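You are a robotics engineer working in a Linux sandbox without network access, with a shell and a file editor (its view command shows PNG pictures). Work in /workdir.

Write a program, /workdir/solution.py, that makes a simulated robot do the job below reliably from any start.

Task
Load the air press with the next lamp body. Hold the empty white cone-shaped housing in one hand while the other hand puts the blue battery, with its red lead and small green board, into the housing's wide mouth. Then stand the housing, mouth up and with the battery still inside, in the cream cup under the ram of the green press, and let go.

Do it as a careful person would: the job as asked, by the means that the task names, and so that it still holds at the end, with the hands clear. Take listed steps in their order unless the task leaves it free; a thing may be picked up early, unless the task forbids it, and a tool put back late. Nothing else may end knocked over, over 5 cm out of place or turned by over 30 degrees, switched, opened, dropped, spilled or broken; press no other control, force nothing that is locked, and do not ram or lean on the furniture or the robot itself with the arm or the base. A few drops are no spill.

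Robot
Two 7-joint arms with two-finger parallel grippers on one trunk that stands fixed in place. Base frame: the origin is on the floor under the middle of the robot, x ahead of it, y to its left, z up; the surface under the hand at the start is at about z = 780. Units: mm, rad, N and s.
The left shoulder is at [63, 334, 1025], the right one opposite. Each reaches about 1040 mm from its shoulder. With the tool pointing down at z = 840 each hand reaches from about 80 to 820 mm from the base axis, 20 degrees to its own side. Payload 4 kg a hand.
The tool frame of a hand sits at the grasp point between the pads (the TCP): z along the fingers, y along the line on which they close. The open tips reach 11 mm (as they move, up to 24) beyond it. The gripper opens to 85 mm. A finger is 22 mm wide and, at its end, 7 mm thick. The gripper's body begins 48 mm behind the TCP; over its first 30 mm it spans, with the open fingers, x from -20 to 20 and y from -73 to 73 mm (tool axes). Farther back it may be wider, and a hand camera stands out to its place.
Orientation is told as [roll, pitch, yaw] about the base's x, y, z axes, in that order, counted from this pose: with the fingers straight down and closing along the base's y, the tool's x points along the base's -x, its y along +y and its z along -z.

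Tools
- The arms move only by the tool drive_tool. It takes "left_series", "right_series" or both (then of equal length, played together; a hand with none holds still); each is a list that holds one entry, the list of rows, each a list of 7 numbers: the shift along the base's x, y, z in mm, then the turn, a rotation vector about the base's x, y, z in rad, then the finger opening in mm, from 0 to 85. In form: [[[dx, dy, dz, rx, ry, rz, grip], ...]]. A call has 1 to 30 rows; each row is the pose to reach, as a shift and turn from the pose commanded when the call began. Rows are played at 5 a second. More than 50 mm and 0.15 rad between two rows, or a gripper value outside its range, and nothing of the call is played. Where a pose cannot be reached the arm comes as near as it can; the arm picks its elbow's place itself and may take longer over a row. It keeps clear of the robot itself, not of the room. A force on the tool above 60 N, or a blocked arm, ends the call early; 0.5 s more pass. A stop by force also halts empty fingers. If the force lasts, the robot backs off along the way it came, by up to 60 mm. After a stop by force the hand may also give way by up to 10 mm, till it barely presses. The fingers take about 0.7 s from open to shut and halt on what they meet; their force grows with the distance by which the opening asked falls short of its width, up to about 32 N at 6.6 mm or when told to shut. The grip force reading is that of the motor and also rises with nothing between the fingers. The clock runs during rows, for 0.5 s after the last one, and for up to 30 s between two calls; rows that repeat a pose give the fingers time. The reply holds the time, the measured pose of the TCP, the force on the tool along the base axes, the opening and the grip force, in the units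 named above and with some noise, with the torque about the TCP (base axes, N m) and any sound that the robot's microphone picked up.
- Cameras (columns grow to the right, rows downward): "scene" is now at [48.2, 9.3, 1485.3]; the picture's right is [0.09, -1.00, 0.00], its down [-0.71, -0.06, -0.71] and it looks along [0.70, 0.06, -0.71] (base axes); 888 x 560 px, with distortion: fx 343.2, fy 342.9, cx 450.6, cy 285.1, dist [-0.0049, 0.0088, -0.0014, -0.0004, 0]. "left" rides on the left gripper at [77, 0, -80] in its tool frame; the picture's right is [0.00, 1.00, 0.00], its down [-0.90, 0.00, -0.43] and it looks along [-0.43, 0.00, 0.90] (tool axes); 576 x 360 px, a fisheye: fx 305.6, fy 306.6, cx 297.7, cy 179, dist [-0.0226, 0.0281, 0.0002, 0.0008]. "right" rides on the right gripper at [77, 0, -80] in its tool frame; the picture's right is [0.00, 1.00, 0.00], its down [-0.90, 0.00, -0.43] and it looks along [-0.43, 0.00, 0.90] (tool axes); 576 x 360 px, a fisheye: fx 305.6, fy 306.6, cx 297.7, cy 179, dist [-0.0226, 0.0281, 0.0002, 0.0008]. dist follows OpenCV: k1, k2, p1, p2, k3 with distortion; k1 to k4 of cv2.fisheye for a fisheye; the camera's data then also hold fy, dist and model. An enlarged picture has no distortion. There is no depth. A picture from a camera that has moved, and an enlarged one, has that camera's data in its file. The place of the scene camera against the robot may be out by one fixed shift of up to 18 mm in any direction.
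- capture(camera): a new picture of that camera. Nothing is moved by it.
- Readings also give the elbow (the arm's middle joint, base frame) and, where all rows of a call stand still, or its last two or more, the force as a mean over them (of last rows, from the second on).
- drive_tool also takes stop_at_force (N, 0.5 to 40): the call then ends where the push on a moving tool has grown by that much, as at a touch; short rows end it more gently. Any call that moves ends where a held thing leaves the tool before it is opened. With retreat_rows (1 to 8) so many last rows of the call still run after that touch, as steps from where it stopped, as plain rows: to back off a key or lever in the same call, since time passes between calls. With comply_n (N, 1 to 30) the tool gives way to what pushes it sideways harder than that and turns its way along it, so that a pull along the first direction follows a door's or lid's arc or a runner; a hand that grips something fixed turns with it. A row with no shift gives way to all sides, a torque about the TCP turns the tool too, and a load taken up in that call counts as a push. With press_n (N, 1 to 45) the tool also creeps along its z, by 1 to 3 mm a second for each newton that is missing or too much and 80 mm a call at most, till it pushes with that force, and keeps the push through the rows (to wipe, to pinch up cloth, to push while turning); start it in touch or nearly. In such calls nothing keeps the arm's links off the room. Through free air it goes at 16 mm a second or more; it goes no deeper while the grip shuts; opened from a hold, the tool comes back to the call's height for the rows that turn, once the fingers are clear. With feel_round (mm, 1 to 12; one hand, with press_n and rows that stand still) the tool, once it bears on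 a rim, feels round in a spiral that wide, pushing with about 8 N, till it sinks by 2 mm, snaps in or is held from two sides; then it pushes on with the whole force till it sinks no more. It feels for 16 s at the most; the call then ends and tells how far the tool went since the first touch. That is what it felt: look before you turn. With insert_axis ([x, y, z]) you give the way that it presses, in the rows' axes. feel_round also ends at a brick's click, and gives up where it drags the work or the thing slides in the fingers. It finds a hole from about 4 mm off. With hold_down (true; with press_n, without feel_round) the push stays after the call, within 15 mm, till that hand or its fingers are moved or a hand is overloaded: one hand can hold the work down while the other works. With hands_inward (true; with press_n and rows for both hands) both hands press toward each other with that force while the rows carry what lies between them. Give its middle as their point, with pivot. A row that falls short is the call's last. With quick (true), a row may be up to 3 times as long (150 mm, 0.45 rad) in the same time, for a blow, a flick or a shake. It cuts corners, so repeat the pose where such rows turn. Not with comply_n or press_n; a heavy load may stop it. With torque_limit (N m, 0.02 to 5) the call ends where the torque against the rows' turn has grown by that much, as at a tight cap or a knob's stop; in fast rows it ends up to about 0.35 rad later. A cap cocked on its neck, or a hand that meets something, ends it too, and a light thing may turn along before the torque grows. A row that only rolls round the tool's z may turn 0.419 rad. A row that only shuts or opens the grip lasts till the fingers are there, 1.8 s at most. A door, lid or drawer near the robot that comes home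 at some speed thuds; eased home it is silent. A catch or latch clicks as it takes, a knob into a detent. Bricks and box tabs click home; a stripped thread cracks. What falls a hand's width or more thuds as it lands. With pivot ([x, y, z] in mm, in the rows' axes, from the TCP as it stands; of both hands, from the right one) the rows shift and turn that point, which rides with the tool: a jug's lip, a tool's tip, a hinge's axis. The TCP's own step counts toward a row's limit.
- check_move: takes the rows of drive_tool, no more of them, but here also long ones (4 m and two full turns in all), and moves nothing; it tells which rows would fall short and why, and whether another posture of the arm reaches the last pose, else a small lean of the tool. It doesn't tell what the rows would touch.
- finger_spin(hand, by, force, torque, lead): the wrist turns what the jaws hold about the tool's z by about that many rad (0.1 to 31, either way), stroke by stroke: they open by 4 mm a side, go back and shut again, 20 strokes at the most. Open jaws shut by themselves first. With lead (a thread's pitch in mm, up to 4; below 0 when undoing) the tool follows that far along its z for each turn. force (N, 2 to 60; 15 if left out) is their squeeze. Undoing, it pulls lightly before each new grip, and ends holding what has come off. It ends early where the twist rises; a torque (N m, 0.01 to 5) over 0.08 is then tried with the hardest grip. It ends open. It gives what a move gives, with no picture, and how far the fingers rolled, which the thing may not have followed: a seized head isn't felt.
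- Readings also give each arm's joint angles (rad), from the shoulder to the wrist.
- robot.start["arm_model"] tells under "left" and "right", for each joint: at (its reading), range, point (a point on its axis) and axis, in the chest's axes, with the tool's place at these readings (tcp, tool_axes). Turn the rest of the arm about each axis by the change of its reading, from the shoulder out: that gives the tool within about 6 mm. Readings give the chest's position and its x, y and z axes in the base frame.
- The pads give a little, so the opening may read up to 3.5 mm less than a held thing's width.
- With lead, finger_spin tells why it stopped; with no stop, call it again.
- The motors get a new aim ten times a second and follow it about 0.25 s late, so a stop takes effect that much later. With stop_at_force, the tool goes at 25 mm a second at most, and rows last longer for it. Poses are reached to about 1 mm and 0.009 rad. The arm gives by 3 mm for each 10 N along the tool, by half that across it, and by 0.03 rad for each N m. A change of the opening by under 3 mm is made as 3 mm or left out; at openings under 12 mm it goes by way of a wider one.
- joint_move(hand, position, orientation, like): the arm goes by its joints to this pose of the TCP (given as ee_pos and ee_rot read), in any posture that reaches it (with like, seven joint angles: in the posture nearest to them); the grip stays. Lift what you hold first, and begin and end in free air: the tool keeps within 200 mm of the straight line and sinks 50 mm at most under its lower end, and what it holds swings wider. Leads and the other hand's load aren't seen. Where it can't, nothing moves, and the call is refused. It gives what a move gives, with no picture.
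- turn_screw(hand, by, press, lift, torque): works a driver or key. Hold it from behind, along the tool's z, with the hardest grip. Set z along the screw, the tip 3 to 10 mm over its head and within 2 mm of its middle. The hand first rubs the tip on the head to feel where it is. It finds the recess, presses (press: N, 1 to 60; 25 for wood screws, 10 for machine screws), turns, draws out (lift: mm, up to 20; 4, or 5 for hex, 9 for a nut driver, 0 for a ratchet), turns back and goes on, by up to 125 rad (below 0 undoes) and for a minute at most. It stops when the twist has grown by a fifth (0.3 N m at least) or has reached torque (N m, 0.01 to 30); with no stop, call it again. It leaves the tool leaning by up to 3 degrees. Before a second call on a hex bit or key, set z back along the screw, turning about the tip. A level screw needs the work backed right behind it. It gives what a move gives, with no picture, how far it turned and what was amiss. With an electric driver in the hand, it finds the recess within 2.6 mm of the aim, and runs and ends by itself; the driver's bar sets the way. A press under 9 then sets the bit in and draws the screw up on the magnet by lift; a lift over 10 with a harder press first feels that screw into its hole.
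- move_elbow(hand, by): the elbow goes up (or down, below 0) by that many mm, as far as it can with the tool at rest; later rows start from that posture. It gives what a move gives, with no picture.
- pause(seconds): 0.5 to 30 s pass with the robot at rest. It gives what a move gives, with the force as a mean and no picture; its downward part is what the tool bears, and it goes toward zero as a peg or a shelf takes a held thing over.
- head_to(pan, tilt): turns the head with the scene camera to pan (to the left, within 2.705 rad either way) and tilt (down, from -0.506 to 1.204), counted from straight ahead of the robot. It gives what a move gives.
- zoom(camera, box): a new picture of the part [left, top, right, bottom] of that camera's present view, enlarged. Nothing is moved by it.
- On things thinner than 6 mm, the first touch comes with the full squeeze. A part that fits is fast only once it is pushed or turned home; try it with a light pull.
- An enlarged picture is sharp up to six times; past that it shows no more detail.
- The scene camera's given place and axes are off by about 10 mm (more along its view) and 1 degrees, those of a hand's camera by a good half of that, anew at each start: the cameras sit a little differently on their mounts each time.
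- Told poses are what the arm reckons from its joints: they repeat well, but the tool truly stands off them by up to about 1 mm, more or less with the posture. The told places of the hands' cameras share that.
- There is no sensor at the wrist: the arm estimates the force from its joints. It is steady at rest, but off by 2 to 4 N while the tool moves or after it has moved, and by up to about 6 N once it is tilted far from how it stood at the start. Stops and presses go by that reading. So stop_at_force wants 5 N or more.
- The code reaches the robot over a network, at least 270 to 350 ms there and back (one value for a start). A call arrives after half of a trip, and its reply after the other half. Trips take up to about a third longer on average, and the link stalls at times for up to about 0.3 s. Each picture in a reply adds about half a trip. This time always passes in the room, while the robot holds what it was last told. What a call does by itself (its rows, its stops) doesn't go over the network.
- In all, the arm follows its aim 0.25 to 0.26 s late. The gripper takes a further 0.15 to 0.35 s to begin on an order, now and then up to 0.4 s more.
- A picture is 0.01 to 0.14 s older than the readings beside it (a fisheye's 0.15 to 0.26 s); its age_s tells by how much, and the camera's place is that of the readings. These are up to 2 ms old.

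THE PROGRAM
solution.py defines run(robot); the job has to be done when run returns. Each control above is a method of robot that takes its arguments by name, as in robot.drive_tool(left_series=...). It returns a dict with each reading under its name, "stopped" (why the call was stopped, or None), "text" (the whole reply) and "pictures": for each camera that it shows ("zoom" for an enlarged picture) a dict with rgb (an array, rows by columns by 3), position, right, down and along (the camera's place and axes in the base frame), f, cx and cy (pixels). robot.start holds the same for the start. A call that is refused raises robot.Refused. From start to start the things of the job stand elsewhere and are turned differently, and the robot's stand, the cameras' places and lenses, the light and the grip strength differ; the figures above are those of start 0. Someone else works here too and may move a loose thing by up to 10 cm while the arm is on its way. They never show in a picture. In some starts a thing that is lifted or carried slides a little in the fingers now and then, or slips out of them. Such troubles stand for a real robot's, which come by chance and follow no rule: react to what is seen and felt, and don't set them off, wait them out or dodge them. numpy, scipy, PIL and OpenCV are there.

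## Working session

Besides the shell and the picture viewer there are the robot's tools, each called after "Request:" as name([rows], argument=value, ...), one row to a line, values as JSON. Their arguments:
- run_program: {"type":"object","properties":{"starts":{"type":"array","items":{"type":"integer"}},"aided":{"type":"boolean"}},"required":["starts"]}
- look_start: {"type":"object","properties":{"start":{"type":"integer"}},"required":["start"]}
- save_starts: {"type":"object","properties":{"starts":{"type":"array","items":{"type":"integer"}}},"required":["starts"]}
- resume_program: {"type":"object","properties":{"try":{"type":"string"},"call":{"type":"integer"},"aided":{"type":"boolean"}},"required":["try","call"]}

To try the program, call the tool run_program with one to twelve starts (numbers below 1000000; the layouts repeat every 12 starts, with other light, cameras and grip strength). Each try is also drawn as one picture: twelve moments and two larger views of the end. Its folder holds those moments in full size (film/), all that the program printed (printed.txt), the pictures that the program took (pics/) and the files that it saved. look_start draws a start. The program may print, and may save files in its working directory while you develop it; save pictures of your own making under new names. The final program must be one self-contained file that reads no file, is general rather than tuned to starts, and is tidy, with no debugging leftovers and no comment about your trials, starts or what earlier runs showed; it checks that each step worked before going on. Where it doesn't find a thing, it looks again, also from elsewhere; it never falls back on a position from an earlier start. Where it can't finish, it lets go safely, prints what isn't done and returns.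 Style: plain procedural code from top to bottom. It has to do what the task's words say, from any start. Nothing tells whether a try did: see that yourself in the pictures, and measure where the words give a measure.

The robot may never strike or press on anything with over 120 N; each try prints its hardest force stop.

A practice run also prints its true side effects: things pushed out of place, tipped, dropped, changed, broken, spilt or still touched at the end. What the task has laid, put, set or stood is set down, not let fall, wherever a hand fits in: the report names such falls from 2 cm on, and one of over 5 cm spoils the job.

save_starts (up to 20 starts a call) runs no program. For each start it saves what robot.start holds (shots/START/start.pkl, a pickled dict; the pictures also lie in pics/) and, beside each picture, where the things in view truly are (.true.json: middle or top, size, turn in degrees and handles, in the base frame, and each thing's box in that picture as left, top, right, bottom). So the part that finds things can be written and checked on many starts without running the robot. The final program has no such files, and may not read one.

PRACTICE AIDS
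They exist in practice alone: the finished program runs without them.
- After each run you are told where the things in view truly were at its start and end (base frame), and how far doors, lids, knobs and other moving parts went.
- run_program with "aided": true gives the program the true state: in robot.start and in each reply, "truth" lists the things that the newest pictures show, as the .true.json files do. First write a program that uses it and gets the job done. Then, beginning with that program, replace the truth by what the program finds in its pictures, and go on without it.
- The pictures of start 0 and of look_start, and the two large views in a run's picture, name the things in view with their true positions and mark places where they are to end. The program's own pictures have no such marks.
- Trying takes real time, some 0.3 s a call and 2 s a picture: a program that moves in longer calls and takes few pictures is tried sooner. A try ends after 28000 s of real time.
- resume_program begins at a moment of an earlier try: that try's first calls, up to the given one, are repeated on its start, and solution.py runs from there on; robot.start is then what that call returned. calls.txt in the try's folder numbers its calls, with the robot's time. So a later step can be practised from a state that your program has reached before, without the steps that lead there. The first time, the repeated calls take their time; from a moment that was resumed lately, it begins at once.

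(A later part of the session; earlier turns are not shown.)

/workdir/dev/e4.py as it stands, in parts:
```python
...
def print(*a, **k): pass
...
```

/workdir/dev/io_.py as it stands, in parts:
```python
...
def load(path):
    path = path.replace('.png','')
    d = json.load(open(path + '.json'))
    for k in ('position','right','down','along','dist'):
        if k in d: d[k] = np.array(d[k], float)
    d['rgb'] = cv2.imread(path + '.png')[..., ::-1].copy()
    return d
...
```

```bash
cd /workdir && for s in 50 51 53; do echo "== $s"; sed -n '62,90p' runs/019_start$s/calls.txt | tr '\n' ';'; echo; done; cat dev/logw.py; python3 - <<'E'
import json
for s in (51,53):
    import glob
    for f in sorted(glob.glob(f'runs/019_start{s}/pics/*_right.json'))[-5:]:
        d=json.load(open(f)); print(s,f[-16:],d.get('position'))
E
```

```text
== 50
62 109.9 s drive_tool;63 112.9 s drive_tool;64 113.2 s capture;65 113.6 s zoom;66 116.1 s drive_tool;67 118.5 s drive_tool;68 122.3 s drive_tool;69 124.3 s drive_tool;70 124.6 s capture;71 125.0 s zoom;72 127.6 s drive_tool;73 129.6 s drive_tool;74 129.9 s capture;75 130.3 s zoom;76 132.1 s drive_tool;77 136.5 s drive_tool;78 138.5 s drive_tool;79 141.0 s drive_tool;80 141.3 s capture;81 142.1 s zoom;82 144.3 s drive_tool;
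== 51
62 106.4 s drive_tool;63 108.6 s drive_tool;64 108.9 s capture;65 109.4 s zoom;66 111.9 s drive_tool;67 114.2 s drive_tool;68 117.3 s drive_tool;69 119.3 s drive_tool;70 119.6 s capture;71 120.1 s zoom;72 122.7 s drive_tool;73 124.7 s drive_tool;74 125.0 s capture;75 125.4 s zoom;76 126.9 s drive_tool;77 130.9 s drive_tool;78 132.3 s drive_tool;79 132.6 s capture;80 133.1 s zoom;81 134.8 s drive_tool;82 138.8 s drive_tool;83 140.4 s drive_tool;84 142.2 s drive_tool;85 142.5 s capture;86 143.2 s zoom;87 145.3 s drive_tool;
== 53
62 105.5 s drive_tool;63 107.8 s drive_tool;64 108.0 s capture;65 108.5 s zoom;66 111.3 s drive_tool;67 113.5 s drive_tool;68 116.5 s drive_tool;69 118.5 s drive_tool;70 118.8 s capture;71 119.3 s zoom;72 121.8 s drive_tool;73 123.8 s drive_tool;74 124.1 s capture;75 124.6 s zoom;76 126.3 s drive_tool;77 129.3 s drive_tool;78 130.5 s drive_tool;79 130.8 s capture;80 131.3 s zoom;81 132.9 s drive_tool;82 137.4 s drive_tool;83 139.4 s drive_tool;84 141.2 s drive_tool;85 141.5 s capture;86 142.3 s zoom;87 144.4 s drive_tool;


# ---- dev logging
import pickle, functools, traceback
LOG = []; TXT = []; TT = {}
def _strip(x):
    y = dict(x); y['pictures'] = {c: {k: v for k, v in p.items() if k != 'rgb'} for c, p in x.get('pictures', {}).items()}
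    return y
def _f(x):
    if isinstance(x, dict): return x.get('name', 'pic' if 'rgb' in x else 'rig')
    if isinstance(x, np.ndarray):
        if x.ndim == 2: return 'R(z%s x%s)' % (_f(x[:, 2]), _f(x[:, 0])) if x.shape == (3, 3) else 'arr'
        return '[' + ' '.join(('%.1f' if abs(x).max() > 1.5 else '%.3f') % v for v in x) + ']'
    if isinstance(x, (tuple, list)): return '(' + ', '.join(_f(v) for v in x) + ')'
    if isinstance(x, (float, np.floating)): return '%.2f' % x
    return str(x)
class Proxy:
    def __init__(s, r): s.r = r; s.start = r.start; s.Refused = r.Refused; LOG.append(('start', {}, _strip(r.start)))
    def __getattr__(s, n):
        def f(**kw):
            try: x = getattr(s.r, n)(**kw)
            except s.Refused as err: TXT.append('  REFUSED %s %s %s' % (n, {k: np.round(v, 2).tolist() if isinstance(v, list) else v for k, v in kw.items()}, err)); raise
            LOG.append((n, kw, _strip(x)))
            for t in x.get('truth', []): TT[t['name']] = t
            if n in ('drive_tool', 'joint_move'):
                h = kw.get('hand') or ('left' if 'left_series' in kw else 'right')
                TXT.append('  #%d %.0fs %s %s %s w%s g%s F%s q%s %s %s | %s' % (len(LOG) - 1, x['clock'], n[:5], h, x[h + '_ee_pos'], x[h + '_width'], x[h + '_grasp_force'], x[h + '_wrist_force'], ' '.join('%.1f' % q for q in x[h + '_joint angles']), 'STOP ' + x['stopped'] if x['stopped'] else '', [l for l in x['text'].split('\n') if 'sound' in l or 'hear' in l or 'short' in l] or '', ' '.join('%s%s t%s' % (k[0], TT[k]['centre'], TT[k].get('tilt')) for k in ('fitted housing', 'battery') if k in TT)))
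            return x
        return f
def _wrap(name):
    g = globals()[name]
    def w(*a, **k):
        r = g(*a, **k)
        if name == 'fit': TXT.append('      fit#%d %s' % (len(LOG) - 1, _f(r)))
        else: TXT.append('%s#%d %s -> %s' % (name, len(LOG) - 1, _f([x for x in a if not (isinstance(x, dict) and 'name' not in x)]), _f(r)))
        return r
    globals()[name] = w
for _n in 'fit sight cup_near see_rim check_battery approach room_below load_battery lower_into_cup stand_in_cup put_back'.split(): _wrap(_n)
_run = run
def run(robot):
    try: _run(Proxy(robot))
    except Exception: TXT.append(traceback.format_exc()); raise
    finally:
        pickle.dump(LOG, open('log.pkl', 'wb')); open('log.txt', 'w').write('\n'.join(TXT) + '\n')
51 s/080_right.json [442.2, -67.8, 964.3]
51 s/087_right.json [618.2, -337.8, 1076.7]
51 s/092_right.json [663.1, -322.1, 1047.3]
51 s/098_right.json [665.0, -322.2, 1046.9]
51 s/105_right.json [598.0, -345.4, 1043.6]
53 s/079_right.json [440.8, -66.9, 961.5]
53 s/086_right.json [616.4, -335.6, 1069.9]
53 s/091_right.json [662.2, -320.5, 1039.6]
53 s/097_right.json [662.5, -320.5, 1040.2]
53 s/104_right.json [597.2, -344.1, 1034.9]
```

Request:
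run_program(starts=[62,63,64,65,66,67,68,69,70,71,72,73])

```text
start 62: the program ran to its end; ended at 140 s after 82 calls; force stops 0; side effects: none; picture: runs/020_start62/film.png
truly, at the start (base frame, mm): fitted housing middle [580.0, -100.0, 816.0], turned -90.0 degrees; battery middle [750.0, 100.0, 812.0], turned -90.0 degrees; press nest top [826.0, -346.0, 871.0], turned -78.0 degrees; driver board middle [750.0, 88.0, 834.0], turned to 0.0 degrees (shut 0.0, open 170.0); green press button middle [746.0, -241.0, 857.0], slid to -0.0 (shut 0.0, open 5.0); press ram middle [826.0, -346.0, 1079.0], slid to 0.0 (shut 0.0, open 105.0)
truly, at the end (base frame, mm): fitted housing middle [826.0, -346.0, 907.0], turned -121.0 degrees; battery middle [822.0, -348.0, 909.0], turned -151.0 degrees; press nest top [826.0, -346.0, 871.0], turned -78.0 degrees; battery lead middle [809.0, -359.0, 946.0], turned to 0.9 degrees (shut 0.0, open 110.0); driver board middle [809.0, -356.0, 928.0], turned to 0.1 degrees (shut 0.0, open 170.0); battery lead middle [818.0, -358.0, 949.0], turned to 0.9 degrees (shut 0.0, open 110.0); battery lead middle [826.0, -353.0, 949.0], turned to -1.6 degrees (shut 0.0, open 110.0); battery lead middle [826.0, -349.0, 945.0], turned to -1.1 degrees (shut 0.0, open 110.0); press ram middle [826.0, -346.0, 1079.0], slid to 0.0 (shut 0.0, open 105.0); thin nylon block middle [755.0, -328.0, 840.0], turned -78.0 degrees; green press button middle [746.0, -241.0, 857.0], slid to -0.0 (shut 0.0, open 5.0); air hose middle [883.0, -316.0, 913.0]; thick nylon block middle [883.0, -316.0, 848.0], turned -78.0 degrees; red air valve lever middle [955.0, -580.0, 885.0], turned to 0.0 degrees (shut 0.0, open 90.0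)
truly, parts that move: driver board turns from 0 (shut) to 170 (open) degrees: 0 at the start, 0 to 2.9 on the way, 0.1 at the end; green press button slides from 0 (shut) to 5 (open) mm: -0 at the start, -0 to -0 on the way, -0 at the end; press ram slides from 0 (shut) to 105 (open) mm: 0 at the start, 0 to 0 on the way, 0 at the end; battery lead turns from 0 (shut) to 110 (open) degrees: 0.3 at the start, -1.3 to 0.3 on the way, -1.3 at the end; battery lead turns from 0 (shut) to 110 (open) degrees: -0 at the start, -0 to -0 on the way, -0 at the end; battery lead turns from 0 (shut) to 110 (open) degrees: 0.2 at the start, 0.2 to 0.2 on the way, 0.2 at the end; red air valve lever turns from 0 (shut) to 90 (open) degrees: 0 at the start, 0 to 0 on the way, 0 at the end; battery lead turns from 0 (shut) to 110 (open) degrees: 0 at the start, 0 to 0 on the way, 0 at the end
The housing stands in the cup of the press with the battery inside.

start 63: the program ran to its end; ended at 144 s after 82 calls; force stops 0; side effects: none; picture: runs/020_start63/film.png
truly, at the start (base frame, mm): fitted housing middle [480.0, -50.0, 816.0], turned -90.0 degrees; battery middle [650.0, 150.0, 812.0], turned -90.0 degrees; press nest top [726.0, -296.0, 871.0], turned -78.0 degrees; press ram middle [726.0, -296.0, 1079.0], slid to 0.0 (shut 0.0, open 105.0); driver board middle [650.0, 138.0, 834.0], turned to 0.0 degrees (shut 0.0, open 170.0); green press button middle [646.0, -191.0, 857.0], slid to -0.0 (shut 0.0, open 5.0); thin nylon block middle [655.0, -278.0, 840.0], turned -78.0 degrees
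truly, at the end (base frame, mm): fitted housing middle [726.0, -296.0, 907.0], turned -139.0 degrees; battery middle [721.0, -297.0, 909.0], turned -169.0 degrees; press nest top [726.0, -296.0, 871.0], turned -78.0 degrees; battery lead middle [705.0, -301.0, 946.0], turned to 0.8 degrees (shut 0.0, open 110.0); battery lead middle [714.0, -303.0, 949.0], turned to 1.1 degrees (shut 0.0, open 110.0); driver board middle [707.0, -299.0, 928.0], turned to 0.6 degrees (shut 0.0, open 170.0); battery lead middle [723.0, -302.0, 949.0], turned to 1.2 degrees (shut 0.0, open 110.0); battery lead middle [725.0, -298.0, 945.0], turned to 0.5 degrees (shut 0.0, open 110.0); thin nylon block middle [655.0, -278.0, 840.0], turned -78.0 degrees; press ram middle [726.0, -296.0, 1079.0], slid to 0.0 (shut 0.0, open 105.0); green press button middle [646.0, -191.0, 857.0], slid to -0.0 (shut 0.0, open 5.0); air hose middle [783.0, -266.0, 913.0]; thick nylon block middle [783.0, -266.0, 848.0], turned -78.0 degrees; red air valve lever middle [855.0, -530.0, 885.0], turned to 0.0 degrees (shut 0.0, open 90.0)
truly, parts that move: press ram slides from 0 (shut) to 105 (open) mm: 0 at the start, 0 to 0 on the way, 0 at the end; driver board turns from 0 (shut) to 170 (open) degrees: 0 at the start, -0.4 to 0.6 on the way, 0.6 at the end; green press button slides from 0 (shut) to 5 (open) mm: -0 at the start, -0 to -0 on the way, -0 at the end; battery lead turns from 0 (shut) to 110 (open) degrees: 0.3 at the start, 0.3 to 0.3 on the way, 0.3 at the end; battery lead turns from 0 (shut) to 110 (open) degrees: 0.2 at the start, 0.2 to 0.2 on the way, 0.2 at the end; red air valve lever turns from 0 (shut) to 90 (open) degrees: 0 at the start, 0 to 0 on the way, 0 at the end; battery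 lead turns from 0 (shut) to 110 (open) degrees: -0 at the start, -0 to -0 on the way, -0 at the end; battery lead turns from 0 (shut) to 110 (open) degrees: 0.3 at the start, 0.3 to 0.3 on the way, 0.3 at the end
The housing stands in the cup of the press with the battery inside.

start 64: the program ran to its end; ended at 146 s after 82 calls; force stops 0; side effects: none; picture: runs/020_start64/film.png
truly, at the start (base frame, mm): fitted housing middle [530.0, -100.0, 816.0], turned -90.0 degrees; battery middle [700.0, 100.0, 812.0], turned -90.0 degrees; press nest top [776.0, -346.0, 871.0], turned -78.0 degrees; press ram middle [776.0, -346.0, 1079.0], slid to 0.0 (shut 0.0, open 105.0); green press button middle [696.0, -241.0, 857.0], slid to -0.0 (shut 0.0, open 5.0); thin nylon block middle [705.0, -328.0, 840.0], turned -78.0 degrees
truly, at the end (base frame, mm): fitted housing middle [775.0, -346.0, 907.0], turned -134.0 degrees; battery middle [771.0, -348.0, 909.0], turned -162.0 degrees; press nest top [776.0, -346.0, 871.0], turned -78.0 degrees; battery lead middle [756.0, -355.0, 946.0], turned to -0.3 degrees (shut 0.0, open 110.0); battery lead middle [765.0, -356.0, 949.0], turned to 0.9 degrees (shut 0.0, open 110.0); driver board middle [757.0, -352.0, 928.0], turned to -0.8 degrees (shut 0.0, open 170.0); battery lead middle [774.0, -353.0, 949.0], turned to 0.5 degrees (shut 0.0, open 110.0); battery lead middle [775.0, -349.0, 945.0], turned to 0.9 degrees (shut 0.0, open 110.0); press ram middle [776.0, -346.0, 1079.0], slid to 0.0 (shut 0.0, open 105.0); thin nylon block middle [705.0, -328.0, 840.0], turned -78.0 degrees; green press button middle [696.0, -241.0, 857.0], slid to -0.0 (shut 0.0, open 5.0); air hose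 middle [833.0, -316.0, 913.0]; thick nylon block middle [833.0, -316.0, 848.0], turned -78.0 degrees; red air valve lever middle [905.0, -580.0, 885.0], turned to 0.0 degrees (shut 0.0, open 90.0)
truly, parts that move: press ram slides from 0 (shut) to 105 (open) mm: 0 at the start, 0 to 0 on the way, 0 at the end; green press button slides from 0 (shut) to 5 (open) mm: -0 at the start, -0 to -0 on the way, -0 at the end; driver board turns from 0 (shut) to 170 (open) degrees: 0 at the start, -1.3 to 0.4 on the way, -0.8 at the end; battery lead turns from 0 (shut) to 110 (open) degrees: 0.3 at the start, 0.3 to 0.3 on the way, 0.3 at the end; battery lead turns from 0 (shut) to 110 (open) degrees: 0.2 at the start, 0.2 to 0.2 on the way, 0.2 at the end; red air valve lever turns from 0 (shut) to 90 (open) degrees: 0 at the start, 0 to 0 on the way, 0 at the end; battery lead turns from 0 (shut) to 110 (open) degrees: -0 at the start, -0 to -0 on the way, -0 at the end; battery lead turns from 0 (shut) to 110 (open) degrees: 0.3 at the start, 0.3 to 0.3 on the way, 0.3 at the end
The housing stands in the cup of the press with the battery inside.

start 65: the program ran to its end; ended at 143 s after 82 calls; force stops 0; side effects: none; picture: runs/020_start65/film.png
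truly, at the start (base frame, mm): fitted housing middle [480.0, -50.0, 816.0], turned -90.0 degrees; battery middle [650.0, 150.0, 812.0], turned -90.0 degrees; press nest top [726.0, -296.0, 871.0], turned -78.0 degrees; press ram middle [726.0, -296.0, 1079.0], slid to 0.0 (shut 0.0, open 105.0); green press button middle [646.0, -191.0, 857.0], slid to -0.0 (shut 0.0, open 5.0); thin nylon block middle [655.0, -278.0, 840.0], turned -78.0 degrees; air hose middle [783.0, -266.0, 913.0]; driver board middle [650.0, 138.0, 834.0], turned to 0.0 degrees (shut 0.0, open 170.0)
truly, at the end (base frame, mm): fitted housing middle [725.0, -296.0, 907.0], turned -144.0 degrees; battery middle [734.0, -294.0, 908.0], turned -156.0 degrees; press nest top [726.0, -296.0, 871.0], turned -78.0 degrees; driver board middle [729.0, -297.0, 931.0], turned to -1.1 degrees (shut 0.0, open 170.0); battery lead middle [736.0, -298.0, 948.0], turned to -0.7 degrees (shut 0.0, open 110.0); battery lead middle [746.0, -298.0, 947.0], turned to 1.1 degrees (shut 0.0, open 110.0); battery lead middle [753.0, -295.0, 943.0], turned to 1.0 degrees (shut 0.0, open 110.0); thin nylon block middle [655.0, -278.0, 840.0], turned -78.0 degrees; press ram middle [726.0, -296.0, 1079.0], slid to 0.0 (shut 0.0, open 105.0); battery lead middle [752.0, -291.0, 939.0], turned to 1.4 degrees (shut 0.0, open 110.0); green press button middle [646.0, -191.0, 857.0], slid to -0.0 (shut 0.0, open 5.0); air hose middle [783.0, -266.0, 913.0]; thick nylon block middle [783.0, -266.0, 848.0], turned -78.0 degrees; red air valve lever middle [855.0, -530.0, 885.0], turned to 0.0 degrees (shut 0.0, open 90.0)
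truly, parts that move: press ram slides from 0 (shut) to 105 (open) mm: 0 at the start, 0 to 0 on the way, 0 at the end; green press button slides from 0 (shut) to 5 (open) mm: -0 at the start, -0 to -0 on the way, -0 at the end; driver board turns from 0 (shut) to 170 (open) degrees: 0 at the start, -1.5 to 0.4 on the way, -1.1 at the end; battery lead turns from 0 (shut) to 110 (open) degrees: 0.3 at the start, 0.3 to 0.3 on the way, 0.3 at the end; battery lead turns from 0 (shut) to 110 (open) degrees: 0.2 at the start, 0.2 to 0.2 on the way, 0.2 at the end; red air valve lever turns from 0 (shut) to 90 (open) degrees: 0 at the start, 0 to 0 on the way, 0 at the end; battery lead turns from 0 (shut) to 110 (open) degrees: -0 at the start, -0 to -0 on the way, -0 at the end; battery lead turns from 0 (shut) to 110 (open) degrees: 0 at the start, 0 to 0 on the way, 0 at the end
The housing stands in the cup of the press with the battery inside.

start 66: the program ran to its end; ended at 147 s after 82 calls; force stops 0; side effects: none; picture: runs/020_start66/film.png
truly, at the start (base frame, mm): fitted housing middle [480.0, -50.0, 816.0], turned -90.0 degrees; battery middle [650.0, 150.0, 812.0], turned -90.0 degrees; press nest top [726.0, -296.0, 871.0], turned -78.0 degrees; driver board middle [650.0, 138.0, 834.0], turned to 0.0 degrees (shut 0.0, open 170.0); press ram middle [726.0, -296.0, 1079.0], slid to 0.0 (shut 0.0, open 105.0); green press button middle [646.0, -191.0, 857.0], slid to -0.0 (shut 0.0, open 5.0)
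truly, at the end (base frame, mm): fitted housing middle [726.0, -295.0, 907.0], turned -138.0 degrees; battery middle [734.0, -293.0, 908.0], turned -166.0 degrees; press nest top [726.0, -296.0, 871.0], turned -78.0 degrees; driver board middle [729.0, -294.0, 931.0], turned to 0.5 degrees (shut 0.0, open 170.0); battery lead middle [735.0, -294.0, 948.0], turned to -0.4 degrees (shut 0.0, open 110.0); battery lead middle [745.0, -295.0, 947.0], turned to 1.0 degrees (shut 0.0, open 110.0); battery lead middle [753.0, -293.0, 944.0], turned to -0.6 degrees (shut 0.0, open 110.0); press ram middle [726.0, -296.0, 1079.0], slid to 0.0 (shut 0.0, open 105.0); battery lead middle [752.0, -290.0, 939.0], turned to 1.1 degrees (shut 0.0, open 110.0); thin nylon block middle [655.0, -278.0, 840.0], turned -78.0 degrees; green press button middle [646.0, -191.0, 857.0], slid to -0.0 (shut 0.0, open 5.0); air hose middle [783.0, -266.0, 913.0]; thick nylon block middle [783.0, -266.0, 848.0], turned -78.0 degrees; red air valve lever middle [855.0, -530.0, 885.0], turned to 0.0 degrees (shut 0.0, open 90.0)
truly, parts that move: driver board turns from 0 (shut) to 170 (open) degrees: 0 at the start, 0 to 0.5 on the way, 0.5 at the end; press ram slides from 0 (shut) to 105 (open) mm: 0 at the start, 0 to 0 on the way, 0 at the end; green press button slides from 0 (shut) to 5 (open) mm: -0 at the start, -0 to -0 on the way, -0 at the end; battery lead turns from 0 (shut) to 110 (open) degrees: 0.3 at the start, 0.3 to 0.3 on the way, 0.3 at the end; battery lead turns from 0 (shut) to 110 (open) degrees: 0.2 at the start, 0.2 to 0.2 on the way, 0.2 at the end; red air valve lever turns from 0 (shut) to 90 (open) degrees: 0 at the start, 0 to 0 on the way, 0 at the end; battery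 lead turns from 0 (shut) to 110 (open) degrees: -0 at the start, -0 to -0 on the way, -0 at the end; battery lead turns from 0 (shut) to 110 (open) degrees: 0 at the start, 0 to 0 on the way, 0 at the end
The housing stands in the cup of the press with the battery inside.

start 67: the program ran to its end; ended at 145 s after 82 calls; force stops 0; side effects: none; picture: runs/020_start67/film.png
truly, at the start (base frame, mm): fitted housing middle [530.0, -150.0, 816.0], turned -90.0 degrees; battery middle [700.0, 50.0, 812.0], turned -90.0 degrees; press nest top [776.0, -396.0, 871.0], turned -78.0 degrees; driver board middle [700.0, 38.0, 834.0], turned to 0.0 degrees (shut 0.0, open 170.0); press ram middle [776.0, -396.0, 1079.0], slid to 0.0 (shut 0.0, open 105.0); green press button middle [696.0, -291.0, 857.0], slid to -0.0 (shut 0.0, open 5.0)
truly, at the end (base frame, mm): fitted housing middle [776.0, -396.0, 907.0], turned -127.0 degrees; battery middle [783.0, -392.0, 908.0], turned -158.0 degrees; press nest top [776.0, -396.0, 871.0], turned -78.0 degrees; driver board middle [778.0, -394.0, 931.0], turned to 1.0 degrees (shut 0.0, open 170.0); battery lead middle [784.0, -393.0, 948.0], turned to -0.5 degrees (shut 0.0, open 110.0); battery lead middle [794.0, -393.0, 947.0], turned to 0.9 degrees (shut 0.0, open 110.0); battery lead middle [802.0, -390.0, 944.0], turned to -1.1 degrees (shut 0.0, open 110.0); thin nylon block middle [705.0, -378.0, 840.0], turned -78.0 degrees; press ram middle [776.0, -396.0, 1079.0], slid to 0.0 (shut 0.0, open 105.0); battery lead middle [801.0, -387.0, 939.0], turned to 1.2 degrees (shut 0.0, open 110.0); green press button middle [696.0, -291.0, 857.0], slid to -0.0 (shut 0.0, open 5.0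); air hose middle [833.0, -366.0, 913.0]; thick nylon block middle [833.0, -366.0, 848.0], turned -78.0 degrees; red air valve lever middle [905.0, -630.0, 885.0], turned to 0.0 degrees (shut 0.0, open 90.0)
truly, parts that move: driver board turns from 0 (shut) to 170 (open) degrees: 0 at the start, 0 to 1 on the way, 1 at the end; press ram slides from 0 (shut) to 105 (open) mm: 0 at the start, 0 to 0 on the way, 0 at the end; green press button slides from 0 (shut) to 5 (open) mm: -0 at the start, -0 to -0 on the way, -0 at the end; battery lead turns from 0 (shut) to 110 (open) degrees: 0.3 at the start, 0.3 to 0.3 on the way, 0.3 at the end; battery lead turns from 0 (shut) to 110 (open) degrees: 0.2 at the start, 0.2 to 0.2 on the way, 0.2 at the end; red air valve lever turns from 0 (shut) to 90 (open) degrees: 0 at the start, 0 to 0 on the way, 0 at the end; battery lead turns from 0 (shut) to 110 (open) degrees: -0 at the start, -0 to -0 on the way, -0 at the end; battery lead turns from 0 (shut) to 110 (open) degrees: 0 at the start, 0 to 0 on the way, 0 at the end
The housing stands in the cup of the press with the battery inside.

start 68: the program ran to its end; ended at 164 s after 102 calls; force stops 0; side effects: none; picture: runs/020_start68/film.png
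truly, at the start (base frame, mm): fitted housing middle [580.0, 0.0, 816.0], turned -90.0 degrees; battery middle [750.0, 200.0, 812.0], turned -90.0 degrees; press nest top [826.0, -246.0, 871.0], turned -78.0 degrees; driver board middle [750.0, 188.0, 834.0], turned to 0.0 degrees (shut 0.0, open 170.0)
truly, at the end (base frame, mm): fitted housing middle [826.0, -246.0, 907.0], turned -125.0 degrees; battery middle [831.0, -239.0, 908.0], turned -168.0 degrees; press nest top [826.0, -246.0, 871.0], turned -78.0 degrees; battery lead middle [828.0, -235.0, 948.0], turned to -0.3 degrees (shut 0.0, open 110.0); driver board middle [823.0, -237.0, 931.0], turned to -0.5 degrees (shut 0.0, open 170.0); battery lead middle [838.0, -235.0, 948.0], turned to 0.6 degrees (shut 0.0, open 110.0); battery lead middle [846.0, -234.0, 945.0], turned to -2.2 degrees (shut 0.0, open 110.0); battery lead middle [846.0, -231.0, 940.0], turned to 0.1 degrees (shut 0.0, open 110.0); thin nylon block middle [755.0, -228.0, 840.0], turned -78.0 degrees; press ram middle [826.0, -246.0, 1079.0], slid to 0.0 (shut 0.0, open 105.0); green press button middle [746.0, -141.0, 857.0], slid to -0.0 (shut 0.0, open 5.0); air hose middle [883.0, -216.0, 913.0]; thick nylon block middle [883.0, -216.0, 848.0], turned -78.0 degrees; red air valve lever middle [955.0, -480.0, 885.0], turned to 0.0 degrees (shut 0.0, open 90.0)
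truly, parts that move: driver board turns from 0 (shut) to 170 (open) degrees: 0 at the start, -0.9 to 0.4 on the way, -0.5 at the end; green press button slides from 0 (shut) to 5 (open) mm: -0 at the start, -0 to -0 on the way, -0 at the end; press ram slides from 0 (shut) to 105 (open) mm: 0 at the start, 0 to 0 on the way, 0 at the end; battery lead turns from 0 (shut) to 110 (open) degrees: 0.3 at the start, 0.3 to 0.3 on the way, 0.3 at the end; battery lead turns from 0 (shut) to 110 (open) degrees: 0.2 at the start, 0.2 to 0.2 on the way, 0.2 at the end; red air valve lever turns from 0 (shut) to 90 (open) degrees: 0 at the start, 0 to 0 on the way, 0 at the end; battery lead turns from 0 (shut) to 110 (open) degrees: -0 at the start, -0.4 to -0 on the way, -0.4 at the end; battery lead turns from 0 (shut) to 110 (open) degrees: 0 at the start, 0 to 0 on the way, 0 at the end
The housing stands in the cup of the press with the battery inside.

start 69: the program ran to its end; ended at 148 s after 87 calls; force stops 0; side effects: none; picture: runs/020_start69/film.png
truly, at the start (base frame, mm): fitted housing middle [480.0, -100.0, 816.0], turned -90.0 degrees; battery middle [650.0, 100.0, 812.0], turned -90.0 degrees; press nest top [726.0, -346.0, 871.0], turned -78.0 degrees; driver board middle [650.0, 88.0, 834.0], turned to 0.0 degrees (shut 0.0, open 170.0); press ram middle [726.0, -346.0, 1079.0], slid to 0.0 (shut 0.0, open 105.0); green press button middle [646.0, -241.0, 857.0], slid to -0.0 (shut 0.0, open 5.0); thin nylon block middle [655.0, -328.0, 840.0], turned -78.0 degrees
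truly, at the end (base frame, mm): fitted housing middle [726.0, -345.0, 907.0], turned -137.0 degrees; battery middle [721.0, -346.0, 909.0], turned -166.0 degrees; press nest top [726.0, -346.0, 871.0], turned -78.0 degrees; battery lead middle [706.0, -351.0, 946.0], turned to 0.7 degrees (shut 0.0, open 110.0); battery lead middle [715.0, -352.0, 949.0], turned to 1.1 degrees (shut 0.0, open 110.0); driver board middle [707.0, -349.0, 928.0], turned to 1.4 degrees (shut 0.0, open 170.0); battery lead middle [724.0, -350.0, 949.0], turned to 0.3 degrees (shut 0.0, open 110.0); battery lead middle [725.0, -347.0, 945.0], turned to 0.5 degrees (shut 0.0, open 110.0); press ram middle [726.0, -346.0, 1079.0], slid to 0.0 (shut 0.0, open 105.0); thin nylon block middle [655.0, -328.0, 840.0], turned -78.0 degrees; green press button middle [646.0, -241.0, 857.0], slid to -0.0 (shut 0.0, open 5.0); air hose middle [783.0, -316.0, 913.0]; thick nylon block middle [783.0, -316.0, 848.0], turned -78.0 degrees; red air valve lever middle [855.0, -580.0, 885.0], turned to 0.0 degrees (shut 0.0, open 90.0)
truly, parts that move: driver board turns from 0 (shut) to 170 (open) degrees: 0 at the start, -0.3 to 1.4 on the way, 1.4 at the end; press ram slides from 0 (shut) to 105 (open) mm: 0 at the start, 0 to 0 on the way, 0 at the end; green press button slides from 0 (shut) to 5 (open) mm: -0 at the start, -0 to -0 on the way, -0 at the end; battery lead turns from 0 (shut) to 110 (open) degrees: 0.3 at the start, 0.3 to 0.3 on the way, 0.3 at the end; battery lead turns from 0 (shut) to 110 (open) degrees: -0 at the start, -0 to -0 on the way, -0 at the end; battery lead turns from 0 (shut) to 110 (open) degrees: 0.2 at the start, 0.2 to 0.2 on the way, 0.2 at the end; red air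 valve lever turns from 0 (shut) to 90 (open) degrees: 0 at the start, 0 to 0 on the way, 0 at the end; battery lead turns from 0 (shut) to 110 (open) degrees: 0 at the start, 0 to 0 on the way, 0 at the end
The housing stands in the cup of the press with the battery inside.

start 70: the program ran to its end; ended at 153 s after 87 calls; force stops 0; side effects: none; picture: runs/020_start70/film.png
truly, at the start (base frame, mm): fitted housing middle [480.0, -50.0, 816.0], turned -90.0 degrees; battery middle [650.0, 150.0, 812.0], turned -90.0 degrees; press nest top [726.0, -296.0, 871.0], turned -78.0 degrees; press ram middle [726.0, -296.0, 1079.0], slid to 0.0 (shut 0.0, open 105.0); green press button middle [646.0, -191.0, 857.0], slid to -0.0 (shut 0.0, open 5.0); driver board middle [650.0, 138.0, 834.0], turned to 0.0 degrees (shut 0.0, open 170.0); thin nylon block middle [655.0, -278.0, 840.0], turned -78.0 degrees; air hose middle [783.0, -266.0, 913.0]
truly, at the end (base frame, mm): fitted housing middle [726.0, -295.0, 907.0], turned -140.0 degrees; battery middle [721.0, -296.0, 909.0], turned -154.0 degrees; press nest top [726.0, -296.0, 871.0], turned -78.0 degrees; battery lead middle [706.0, -304.0, 945.0], turned to 0.2 degrees (shut 0.0, open 110.0); battery lead middle [715.0, -303.0, 949.0], turned to 0.8 degrees (shut 0.0, open 110.0); driver board middle [707.0, -302.0, 928.0], turned to 1.1 degrees (shut 0.0, open 170.0); battery lead middle [723.0, -299.0, 949.0], turned to -1.3 degrees (shut 0.0, open 110.0); battery lead middle [724.0, -295.0, 945.0], turned to 0.6 degrees (shut 0.0, open 110.0); thin nylon block middle [655.0, -278.0, 840.0], turned -78.0 degrees; press ram middle [726.0, -296.0, 1079.0], slid to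 0.0 (shut 0.0, open 105.0); green press button middle [646.0, -191.0, 857.0], slid to -0.0 (shut 0.0, open 5.0); air hose middle [783.0, -266.0, 913.0]; thick nylon block middle [783.0, -266.0, 848.0], turned -78.0 degrees; red air valve lever middle [855.0, -530.0, 885.0], turned to 0.0 degrees (shut 0.0, open 90.0)
truly, parts that move: press ram slides from 0 (shut) to 105 (open) mm: 0 at the start, 0 to 0 on the way, 0 at the end; green press button slides from 0 (shut) to 5 (open) mm: -0 at the start, -0 to -0 on the way, -0 at the end; driver board turns from 0 (shut) to 170 (open) degrees: 0 at the start, -0.1 to 1.1 on the way, 1.1 at the end; battery lead turns from 0 (shut) to 110 (open) degrees: 0.3 at the start, 0.3 to 0.3 on the way, 0.3 at the end; battery lead turns from 0 (shut) to 110 (open) degrees: 0.2 at the start, 0.2 to 0.2 on the way, 0.2 at the end; red air valve lever turns from 0 (shut) to 90 (open) degrees: 0 at the start, 0 to 0 on the way, 0 at the end; battery lead turns from 0 (shut) to 110 (open) degrees: -0 at the start, -0 to -0 on the way, -0 at the end; battery lead turns from 0 (shut) to 110 (open) degrees: 0 at the start, 0 to 0 on the way, 0 at the end
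The housing stands in the cup of the press with the battery inside.

start 71: the program ran to its end; ended at 139 s after 82 calls; force stops 0; side effects: none; picture: runs/020_start71/film.png
truly, at the start (base frame, mm): fitted housing middle [480.0, -150.0, 816.0], turned -90.0 degrees; battery middle [650.0, 50.0, 812.0], turned -90.0 degrees; press nest top [726.0, -396.0, 871.0], turned -78.0 degrees; press ram middle [726.0, -396.0, 1079.0], slid to 0.0 (shut 0.0, open 105.0); thin nylon block middle [655.0, -378.0, 840.0], turned -78.0 degrees; green press button middle [646.0, -291.0, 857.0], slid to -0.0 (shut 0.0, open 5.0); air hose middle [783.0, -366.0, 913.0]; thick nylon block middle [783.0, -366.0, 848.0], turned -78.0 degrees; driver board middle [650.0, 38.0, 834.0], turned to 0.0 degrees (shut 0.0, open 170.0)
truly, at the end (base frame, mm): fitted housing middle [726.0, -396.0, 907.0], turned -140.0 degrees; battery middle [721.0, -398.0, 909.0], turned -154.0 degrees; press nest top [726.0, -396.0, 871.0], turned -78.0 degrees; battery lead middle [707.0, -407.0, 946.0], turned to -0.5 degrees (shut 0.0, open 110.0); battery lead middle [716.0, -407.0, 949.0], turned to 0.7 degrees (shut 0.0, open 110.0); driver board middle [708.0, -404.0, 928.0], turned to -0.3 degrees (shut 0.0, open 170.0); battery lead middle [724.0, -403.0, 949.0], turned to -1.2 degrees (shut 0.0, open 110.0); battery lead middle [725.0, -398.0, 945.0], turned to 0.9 degrees (shut 0.0, open 110.0); press ram middle [726.0, -396.0, 1079.0], slid to 0.0 (shut 0.0, open 105.0); thin nylon block middle [655.0, -378.0, 840.0], turned -78.0 degrees; green press button middle [646.0, -291.0, 857.0], slid to -0.0 (shut 0.0, open 5.0); air hose middle [783.0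, -366.0, 913.0]; thick nylon block middle [783.0, -366.0, 848.0], turned -78.0 degrees; red air valve lever middle [855.0, -630.0, 885.0], turned to 0.0 degrees (shut 0.0, open 90.0)
truly, parts that move: press ram slides from 0 (shut) to 105 (open) mm: 0 at the start, 0 to 0 on the way, 0 at the end; green press button slides from 0 (shut) to 5 (open) mm: -0 at the start, -0 to -0 on the way, -0 at the end; driver board turns from 0 (shut) to 170 (open) degrees: 0 at the start, -0.3 to 0.4 on the way, -0.3 at the end; battery lead turns from 0 (shut) to 110 (open) degrees: 0.3 at the start, 0.3 to 0.3 on the way, 0.3 at the end; battery lead turns from 0 (shut) to 110 (open) degrees: 0.2 at the start, 0.2 to 0.2 on the way, 0.2 at the end; red air valve lever turns from 0 (shut) to 90 (open) degrees: 0 at the start, 0 to 0 on the way, 0 at the end; battery lead turns from 0 (shut) to 110 (open) degrees: -0 at the start, -0 to -0 on the way, -0 at the end; battery lead turns from 0 (shut) to 110 (open) degrees: 0 at the start, 0 to 0 on the way, 0 at the end
The housing stands in the cup of the press with the battery inside.

start 72: the program ran to its end; ended at 148 s after 82 calls; force stops 0; side effects: none; picture: runs/020_start72/film.png
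truly, at the start (base frame, mm): fitted housing middle [530.0, -50.0, 816.0], turned -90.0 degrees; battery middle [700.0, 150.0, 812.0], turned -90.0 degrees; press nest top [776.0, -296.0, 871.0], turned -78.0 degrees; press ram middle [776.0, -296.0, 1079.0], slid to 0.0 (shut 0.0, open 105.0); green press button middle [696.0, -191.0, 857.0], slid to -0.0 (shut 0.0, open 5.0); thin nylon block middle [705.0, -278.0, 840.0], turned -78.0 degrees
truly, at the end (base frame, mm): fitted housing middle [776.0, -295.0, 907.0], turned -133.0 degrees; battery middle [771.0, -296.0, 909.0], turned -163.0 degrees; press nest top [776.0, -296.0, 871.0], turned -78.0 degrees; battery lead middle [756.0, -303.0, 946.0], turned to 0.3 degrees (shut 0.0, open 110.0); battery lead middle [765.0, -303.0, 949.0], turned to 1.1 degrees (shut 0.0, open 110.0); driver board middle [757.0, -301.0, 928.0], turned to 1.1 degrees (shut 0.0, open 170.0); battery lead middle [774.0, -301.0, 949.0], turned to -0.2 degrees (shut 0.0, open 110.0); battery lead middle [775.0, -297.0, 945.0], turned to 0.7 degrees (shut 0.0, open 110.0); press ram middle [776.0, -296.0, 1079.0], slid to 0.0 (shut 0.0, open 105.0); thin nylon block middle [705.0, -278.0, 840.0], turned -78.0 degrees; green press button middle [696.0, -191.0, 857.0], slid to -0.0 (shut 0.0, open 5.0); air hose middle [833.0, -266.0, 913.0]; thick nylon block middle [833.0, -266.0, 848.0], turned -78.0 degrees; red air valve lever middle [905.0, -530.0, 885.0], turned to 0.0 degrees (shut 0.0, open 90.0)
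truly, parts that move: press ram slides from 0 (shut) to 105 (open) mm: 0 at the start, 0 to 0 on the way, 0 at the end; green press button slides from 0 (shut) to 5 (open) mm: -0 at the start, -0 to -0 on the way, -0 at the end; driver board turns from 0 (shut) to 170 (open) degrees: 0 at the start, 0 to 1.1 on the way, 1.1 at the end; battery lead turns from 0 (shut) to 110 (open) degrees: 0.3 at the start, 0.3 to 0.3 on the way, 0.3 at the end; battery lead turns from 0 (shut) to 110 (open) degrees: 0.2 at the start, 0.2 to 0.2 on the way, 0.2 at the end; red air valve lever turns from 0 (shut) to 90 (open) degrees: 0 at the start, 0 to 0 on the way, 0 at the end; battery lead turns from 0 (shut) to 110 (open) degrees: -0 at the start, -0 to -0 on the way, -0 at the end; battery lead turns from 0 (shut) to 110 (open) degrees: 0 at the start, 0 to 0 on the way, 0 at the end
The housing stands in the cup of the press with the battery inside.

start 73: the program ran to its end; ended at 136 s after 82 calls; force stops 0; side effects: none; picture: runs/020_start73/film.png
truly, at the start (base frame, mm): fitted housing middle [480.0, -50.0, 816.0], turned -90.0 degrees; battery middle [650.0, 150.0, 812.0], turned -90.0 degrees; press nest top [726.0, -296.0, 871.0], turned -78.0 degrees; press ram middle [726.0, -296.0, 1079.0], slid to 0.0 (shut 0.0, open 105.0); green press button middle [646.0, -191.0, 857.0], slid to -0.0 (shut 0.0, open 5.0); thin nylon block middle [655.0, -278.0, 840.0], turned -78.0 degrees; air hose middle [783.0, -266.0, 913.0]
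truly, at the end (base frame, mm): fitted housing middle [726.0, -296.0, 907.0], turned -145.0 degrees; battery middle [722.0, -298.0, 910.0], turned -167.0 degrees; press nest top [726.0, -296.0, 871.0], turned -78.0 degrees; battery lead middle [706.0, -306.0, 946.0], turned to -0.6 degrees (shut 0.0, open 110.0); battery lead middle [715.0, -308.0, 949.0], turned to 0.8 degrees (shut 0.0, open 110.0); driver board middle [707.0, -302.0, 928.0], turned to -0.7 degrees (shut 0.0, open 170.0); battery lead middle [724.0, -306.0, 949.0], turned to -0.8 degrees (shut 0.0, open 110.0); battery lead middle [725.0, -302.0, 946.0], turned to 0.9 degrees (shut 0.0, open 110.0); press ram middle [726.0, -296.0, 1079.0], slid to 0.0 (shut 0.0, open 105.0); thin nylon block middle [655.0, -278.0, 840.0], turned -78.0 degrees; green press button middle [646.0, -191.0, 857.0], slid to -0.0 (shut 0.0, open 5.0); air hose middle [783.0, -266.0, 913.0]; thick nylon block middle [783.0, -266.0, 848.0], turned -78.0 degrees; red air valve lever middle [855.0, -530.0, 885.0], turned to 0.0 degrees (shut 0.0, open 90.0)
truly, parts that move: press ram slides from 0 (shut) to 105 (open) mm: 0 at the start, 0 to 0 on the way, 0 at the end; green press button slides from 0 (shut) to 5 (open) mm: -0 at the start, -0 to -0 on the way, -0 at the end; driver board turns from 0 (shut) to 170 (open) degrees: 0 at the start, -0.7 to 0.4 on the way, -0.7 at the end; battery lead turns from 0 (shut) to 110 (open) degrees: 0.3 at the start, 0.3 to 0.3 on the way, 0.3 at the end; battery lead turns from 0 (shut) to 110 (open) degrees: 0.2 at the start, 0.2 to 0.2 on the way, 0.2 at the end; red air valve lever turns from 0 (shut) to 90 (open) degrees: 0 at the start, 0 to 0 on the way, 0 at the end;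 battery lead turns from 0 (shut) to 110 (open) degrees: -0 at the start, -0 to -0 on the way, -0 at the end; battery lead turns from 0 (shut) to 110 (open) degrees: 0 at the start, 0 to 0 on the way, 0 at the end
The housing stands in the cup of the press with the battery inside.
```

```bash
cd /workdir && for s in 62 68; do echo "== $s"; cat runs/020_start$s/calls.txt | sed 's/drive_tool/D/;s/capture/C/;s/zoom/Z/;s/ s / /' | tr '\n' ';'; echo; done; for s in 69 70; do echo "== $s"; sed -n '66,90p' runs/020_start$s/calls.txt | sed 's/drive_tool/D/;s/capture/C/;s/zoom/Z/;s/ s / /' | tr '\n' ';'; echo; done; python3 - <<'E'
import json,glob
for s in (62,68):
    print(s)
    for f in sorted(glob.glob(f'runs/020_start{s}/pics/*.json')):
        if 'zoom' in f: continue
        d=json.load(open(f)); print('  ',f.split('/')[-1],d.get('position'))
E
```

```text
== 62
1 11.9 joint_move;2 21.9 joint_move;3 23.4 head_to;4 23.7 C;5 24.3 Z;6 28.1 D;7 28.4 C;8 29.2 Z;9 31.1 D;10 31.4 C;11 32.2 Z;12 34.0 D;13 36.7 D;14 38.0 head_to;15 38.4 C;16 41.6 Z;17 43.9 D;18 45.3 D;19 45.6 C;20 46.9 Z;21 49.1 D;22 49.4 C;23 50.8 Z;24 54.5 D;25 54.9 C;26 55.8 Z;27 58.0 D;28 59.4 D;29 61.7 D;30 62.0 C;31 62.5 Z;32 64.6 head_to;33 65.0 C;34 65.9 Z;35 69.4 D;36 70.5 D;37 70.9 C;38 72.1 Z;39 74.4 D;40 74.7 C;41 75.8 Z;42 79.4 D;43 79.8 C;44 80.8 Z;45 83.2 D;46 84.6 D;47 85.7 D;48 87.7 D;49 90.1 D;50 91.2 D;51 91.5 C;52 92.0 Z;53 93.8 D;54 95.4 D;55 95.7 C;56 96.1 Z;57 96.6 C;58 97.1 Z;59 98.7 D;60 102.8 D;61 104.4 D;62 106.6 D;63 108.8 D;64 109.2 C;65 109.6 Z;66 112.3 D;67 114.8 D;68 118.2 D;69 120.4 D;70 120.7 C;71 121.2 Z;72 123.7 D;73 125.9 D;74 126.2 C;75 126.8 Z;76 128.6 D;77 132.9 D;78 134.5 D;79 136.3 D;80 136.7 C;81 137.6 Z;82 139.7 D;
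== 68
1 12.1 joint_move;2 22.6 joint_move;3 24.0 head_to;4 24.2 C;5 24.7 Z;6 28.4 D;7 28.7 C;8 29.4 Z;9 31.5 D;10 31.8 C;11 32.5 Z;12 34.6 D;13 37.2 D;14 38.5 head_to;15 38.8 C;16 41.8 Z;17 44.7 D;18 46.2 D;19 46.5 C;20 47.9 Z;21 50.1 D;22 50.4 C;23 51.5 Z;24 55.2 D;25 55.5 C;26 56.6 Z;27 59.4 D;28 60.8 D;29 62.8 D;30 63.1 C;31 63.5 Z;32 65.6 head_to;33 65.8 C;34 66.6 Z;35 69.7 D;36 70.7 D;37 71.0 C;38 72.2 Z;39 74.4 D;40 74.7 C;41 75.9 Z;42 79.3 D;43 79.6 C;44 80.6 Z;45 82.9 D;46 84.3 D;47 85.3 D;48 87.1 D;49 89.5 D;50 90.5 D;51 90.8 C;52 91.2 Z;53 92.8 D;54 94.4 D;55 94.7 C;56 95.1 Z;57 95.6 C;58 96.0 Z;59 97.5 D;60 101.5 D;61 103.1 D;62 105.3 D;63 107.5 D;64 107.8 C;65 108.2 Z;66 111.0 D;67 113.2 D;68 116.5 D;69 118.5 D;70 118.8 C;71 119.2 Z;72 121.9 D;73 123.9 D;74 124.2 C;75 124.7 Z;76 126.4 D;77 129.6 D;78 130.8 D;79 131.1 C;80 131.5 Z;81 133.2 D;82 136.1 D;83 137.3 D;84 137.6 C;85 138.0 Z;86 139.7 D;87 142.7 D;88 143.9 D;89 144.2 C;90 144.6 Z;91 146.2 D;92 149.1 D;93 150.4 D;94 150.7 C;95 151.2 Z;96 152.8 D;97 157.0 D;98 158.8 D;99 160.8 D;100 161.1 C;101 161.8 Z;102 163.8 D;
== 69
66 114.6 D;67 116.8 D;68 120.1 D;69 122.2 D;70 122.5 C;71 122.9 Z;72 125.4 D;73 127.4 D;74 127.8 C;75 128.2 Z;76 130.0 D;77 133.2 D;78 134.6 D;79 134.9 C;80 135.4 Z;81 137.2 D;82 141.6 D;83 143.2 D;84 145.0 D;85 145.3 C;86 146.1 Z;87 148.2 D;
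== 70
66 117.6 D;67 119.9 D;68 123.2 D;69 125.3 D;70 125.7 C;71 126.2 Z;72 128.8 D;73 130.9 D;74 131.4 C;75 132.1 Z;76 133.9 D;77 137.4 D;78 138.9 D;79 139.3 C;80 139.9 Z;81 141.8 D;82 145.9 D;83 147.6 D;84 149.6 D;85 150.0 C;86 150.9 Z;87 153.2 D;
62
   000_left.json [362.1, 139.3, 1181.8]
   000_right.json [331.0, -212.5, 1191.9]
   000_scene.json [48.0, -46.1, 1501.6]
   006_scene.json [47.4, -10.1, 1484.2]
   009_right.json [658.7, -440.9, 1072.2]
   013_right.json [721.2, -381.6, 1034.6]
   019_scene.json [47.4, -10.1, 1484.2]
   024_right.json [493.9, -234.4, 1003.3]
   028_right.json [502.4, -195.5, 941.8]
   032_right.json [537.6, -153.4, 932.9]
   038_right.json [441.4, -68.1, 962.8]
   041_scene.json [47.4, -10.1, 1484.2]
   046_left.json [716.2, 239.5, 1011.2]
   049_left.json [734.9, 220.2, 949.1]
   053_left.json [736.4, 201.6, 899.3]
   063_right.json [439.6, -67.2, 964.4]
   068_left.json [462.2, 102.3, 1015.5]
   070_right.json [440.6, -69.2, 963.8]
   079_right.json [440.4, -69.0, 963.4]
   086_right.json [713.8, -385.2, 1071.4]
   091_right.json [760.4, -368.0, 1041.5]
   099_right.json [693.9, -391.7, 1037.6]
68
   000_left.json [353.6, 158.1, 1214.0]
   000_right.json [261.7, -162.0, 1262.8]
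   000_scene.json [34.7, -19.8, 1470.2]
   006_scene.json [47.2, -10.3, 1484.0]
   009_right.json [613.5, -323.8, 1072.7]
   013_right.json [721.9, -278.9, 1035.1]
   019_scene.json [47.2, -10.2, 1484.0]
   024_right.json [474.6, -135.8, 1003.6]
   028_right.json [507.1, -94.0, 942.0]
   032_right.json [539.7, -51.8, 931.6]
   038_right.json [441.1, -64.4, 961.4]
   041_scene.json [47.2, -10.3, 1484.0]
   045_left.json [718.0, 337.3, 1011.7]
   049_left.json [744.6, 322.6, 949.5]
   053_left.json [745.1, 303.1, 899.6]
   063_right.json [441.5, -66.9, 962.1]
   067_left.json [462.4, 103.2, 1016.1]
   070_right.json [441.7, -67.5, 960.1]
   079_right.json [441.8, -67.5, 960.0]
   086_right.json [713.0, -282.1, 1069.5]
   091_right.json [761.6, -266.5, 1039.9]
   097_right.json [763.4, -265.7, 1040.6]
   103_right.json [760.2, -266.8, 1040.3]
   109_right.json [760.5, -264.4, 1039.2]
   115_right.json [760.3, -266.5, 1040.1]
   122_right.json [694.0, -292.0, 1034.5]
```

View /workdir/runs/020_start68/film.png

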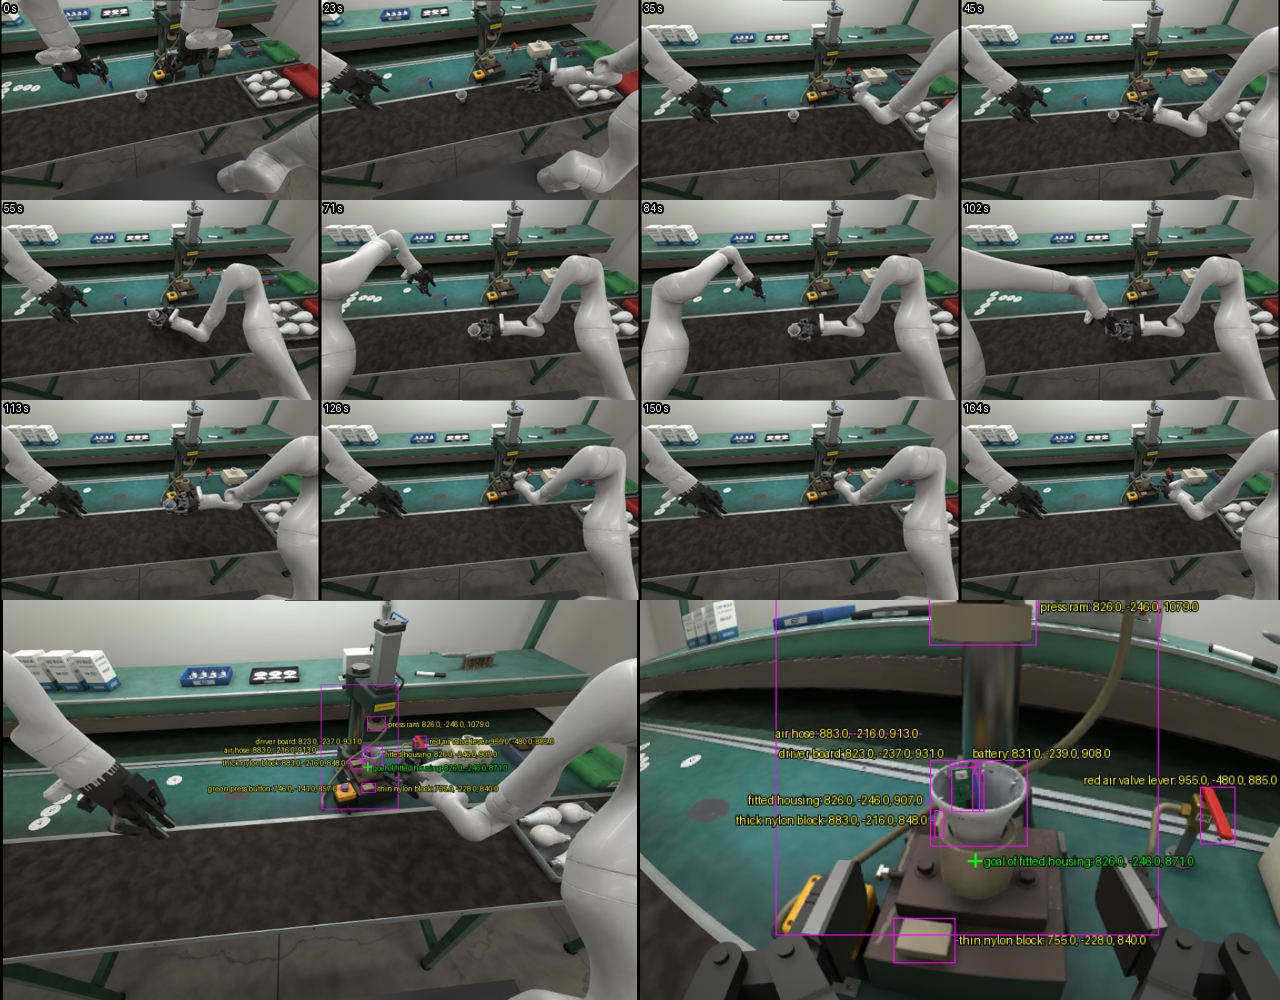

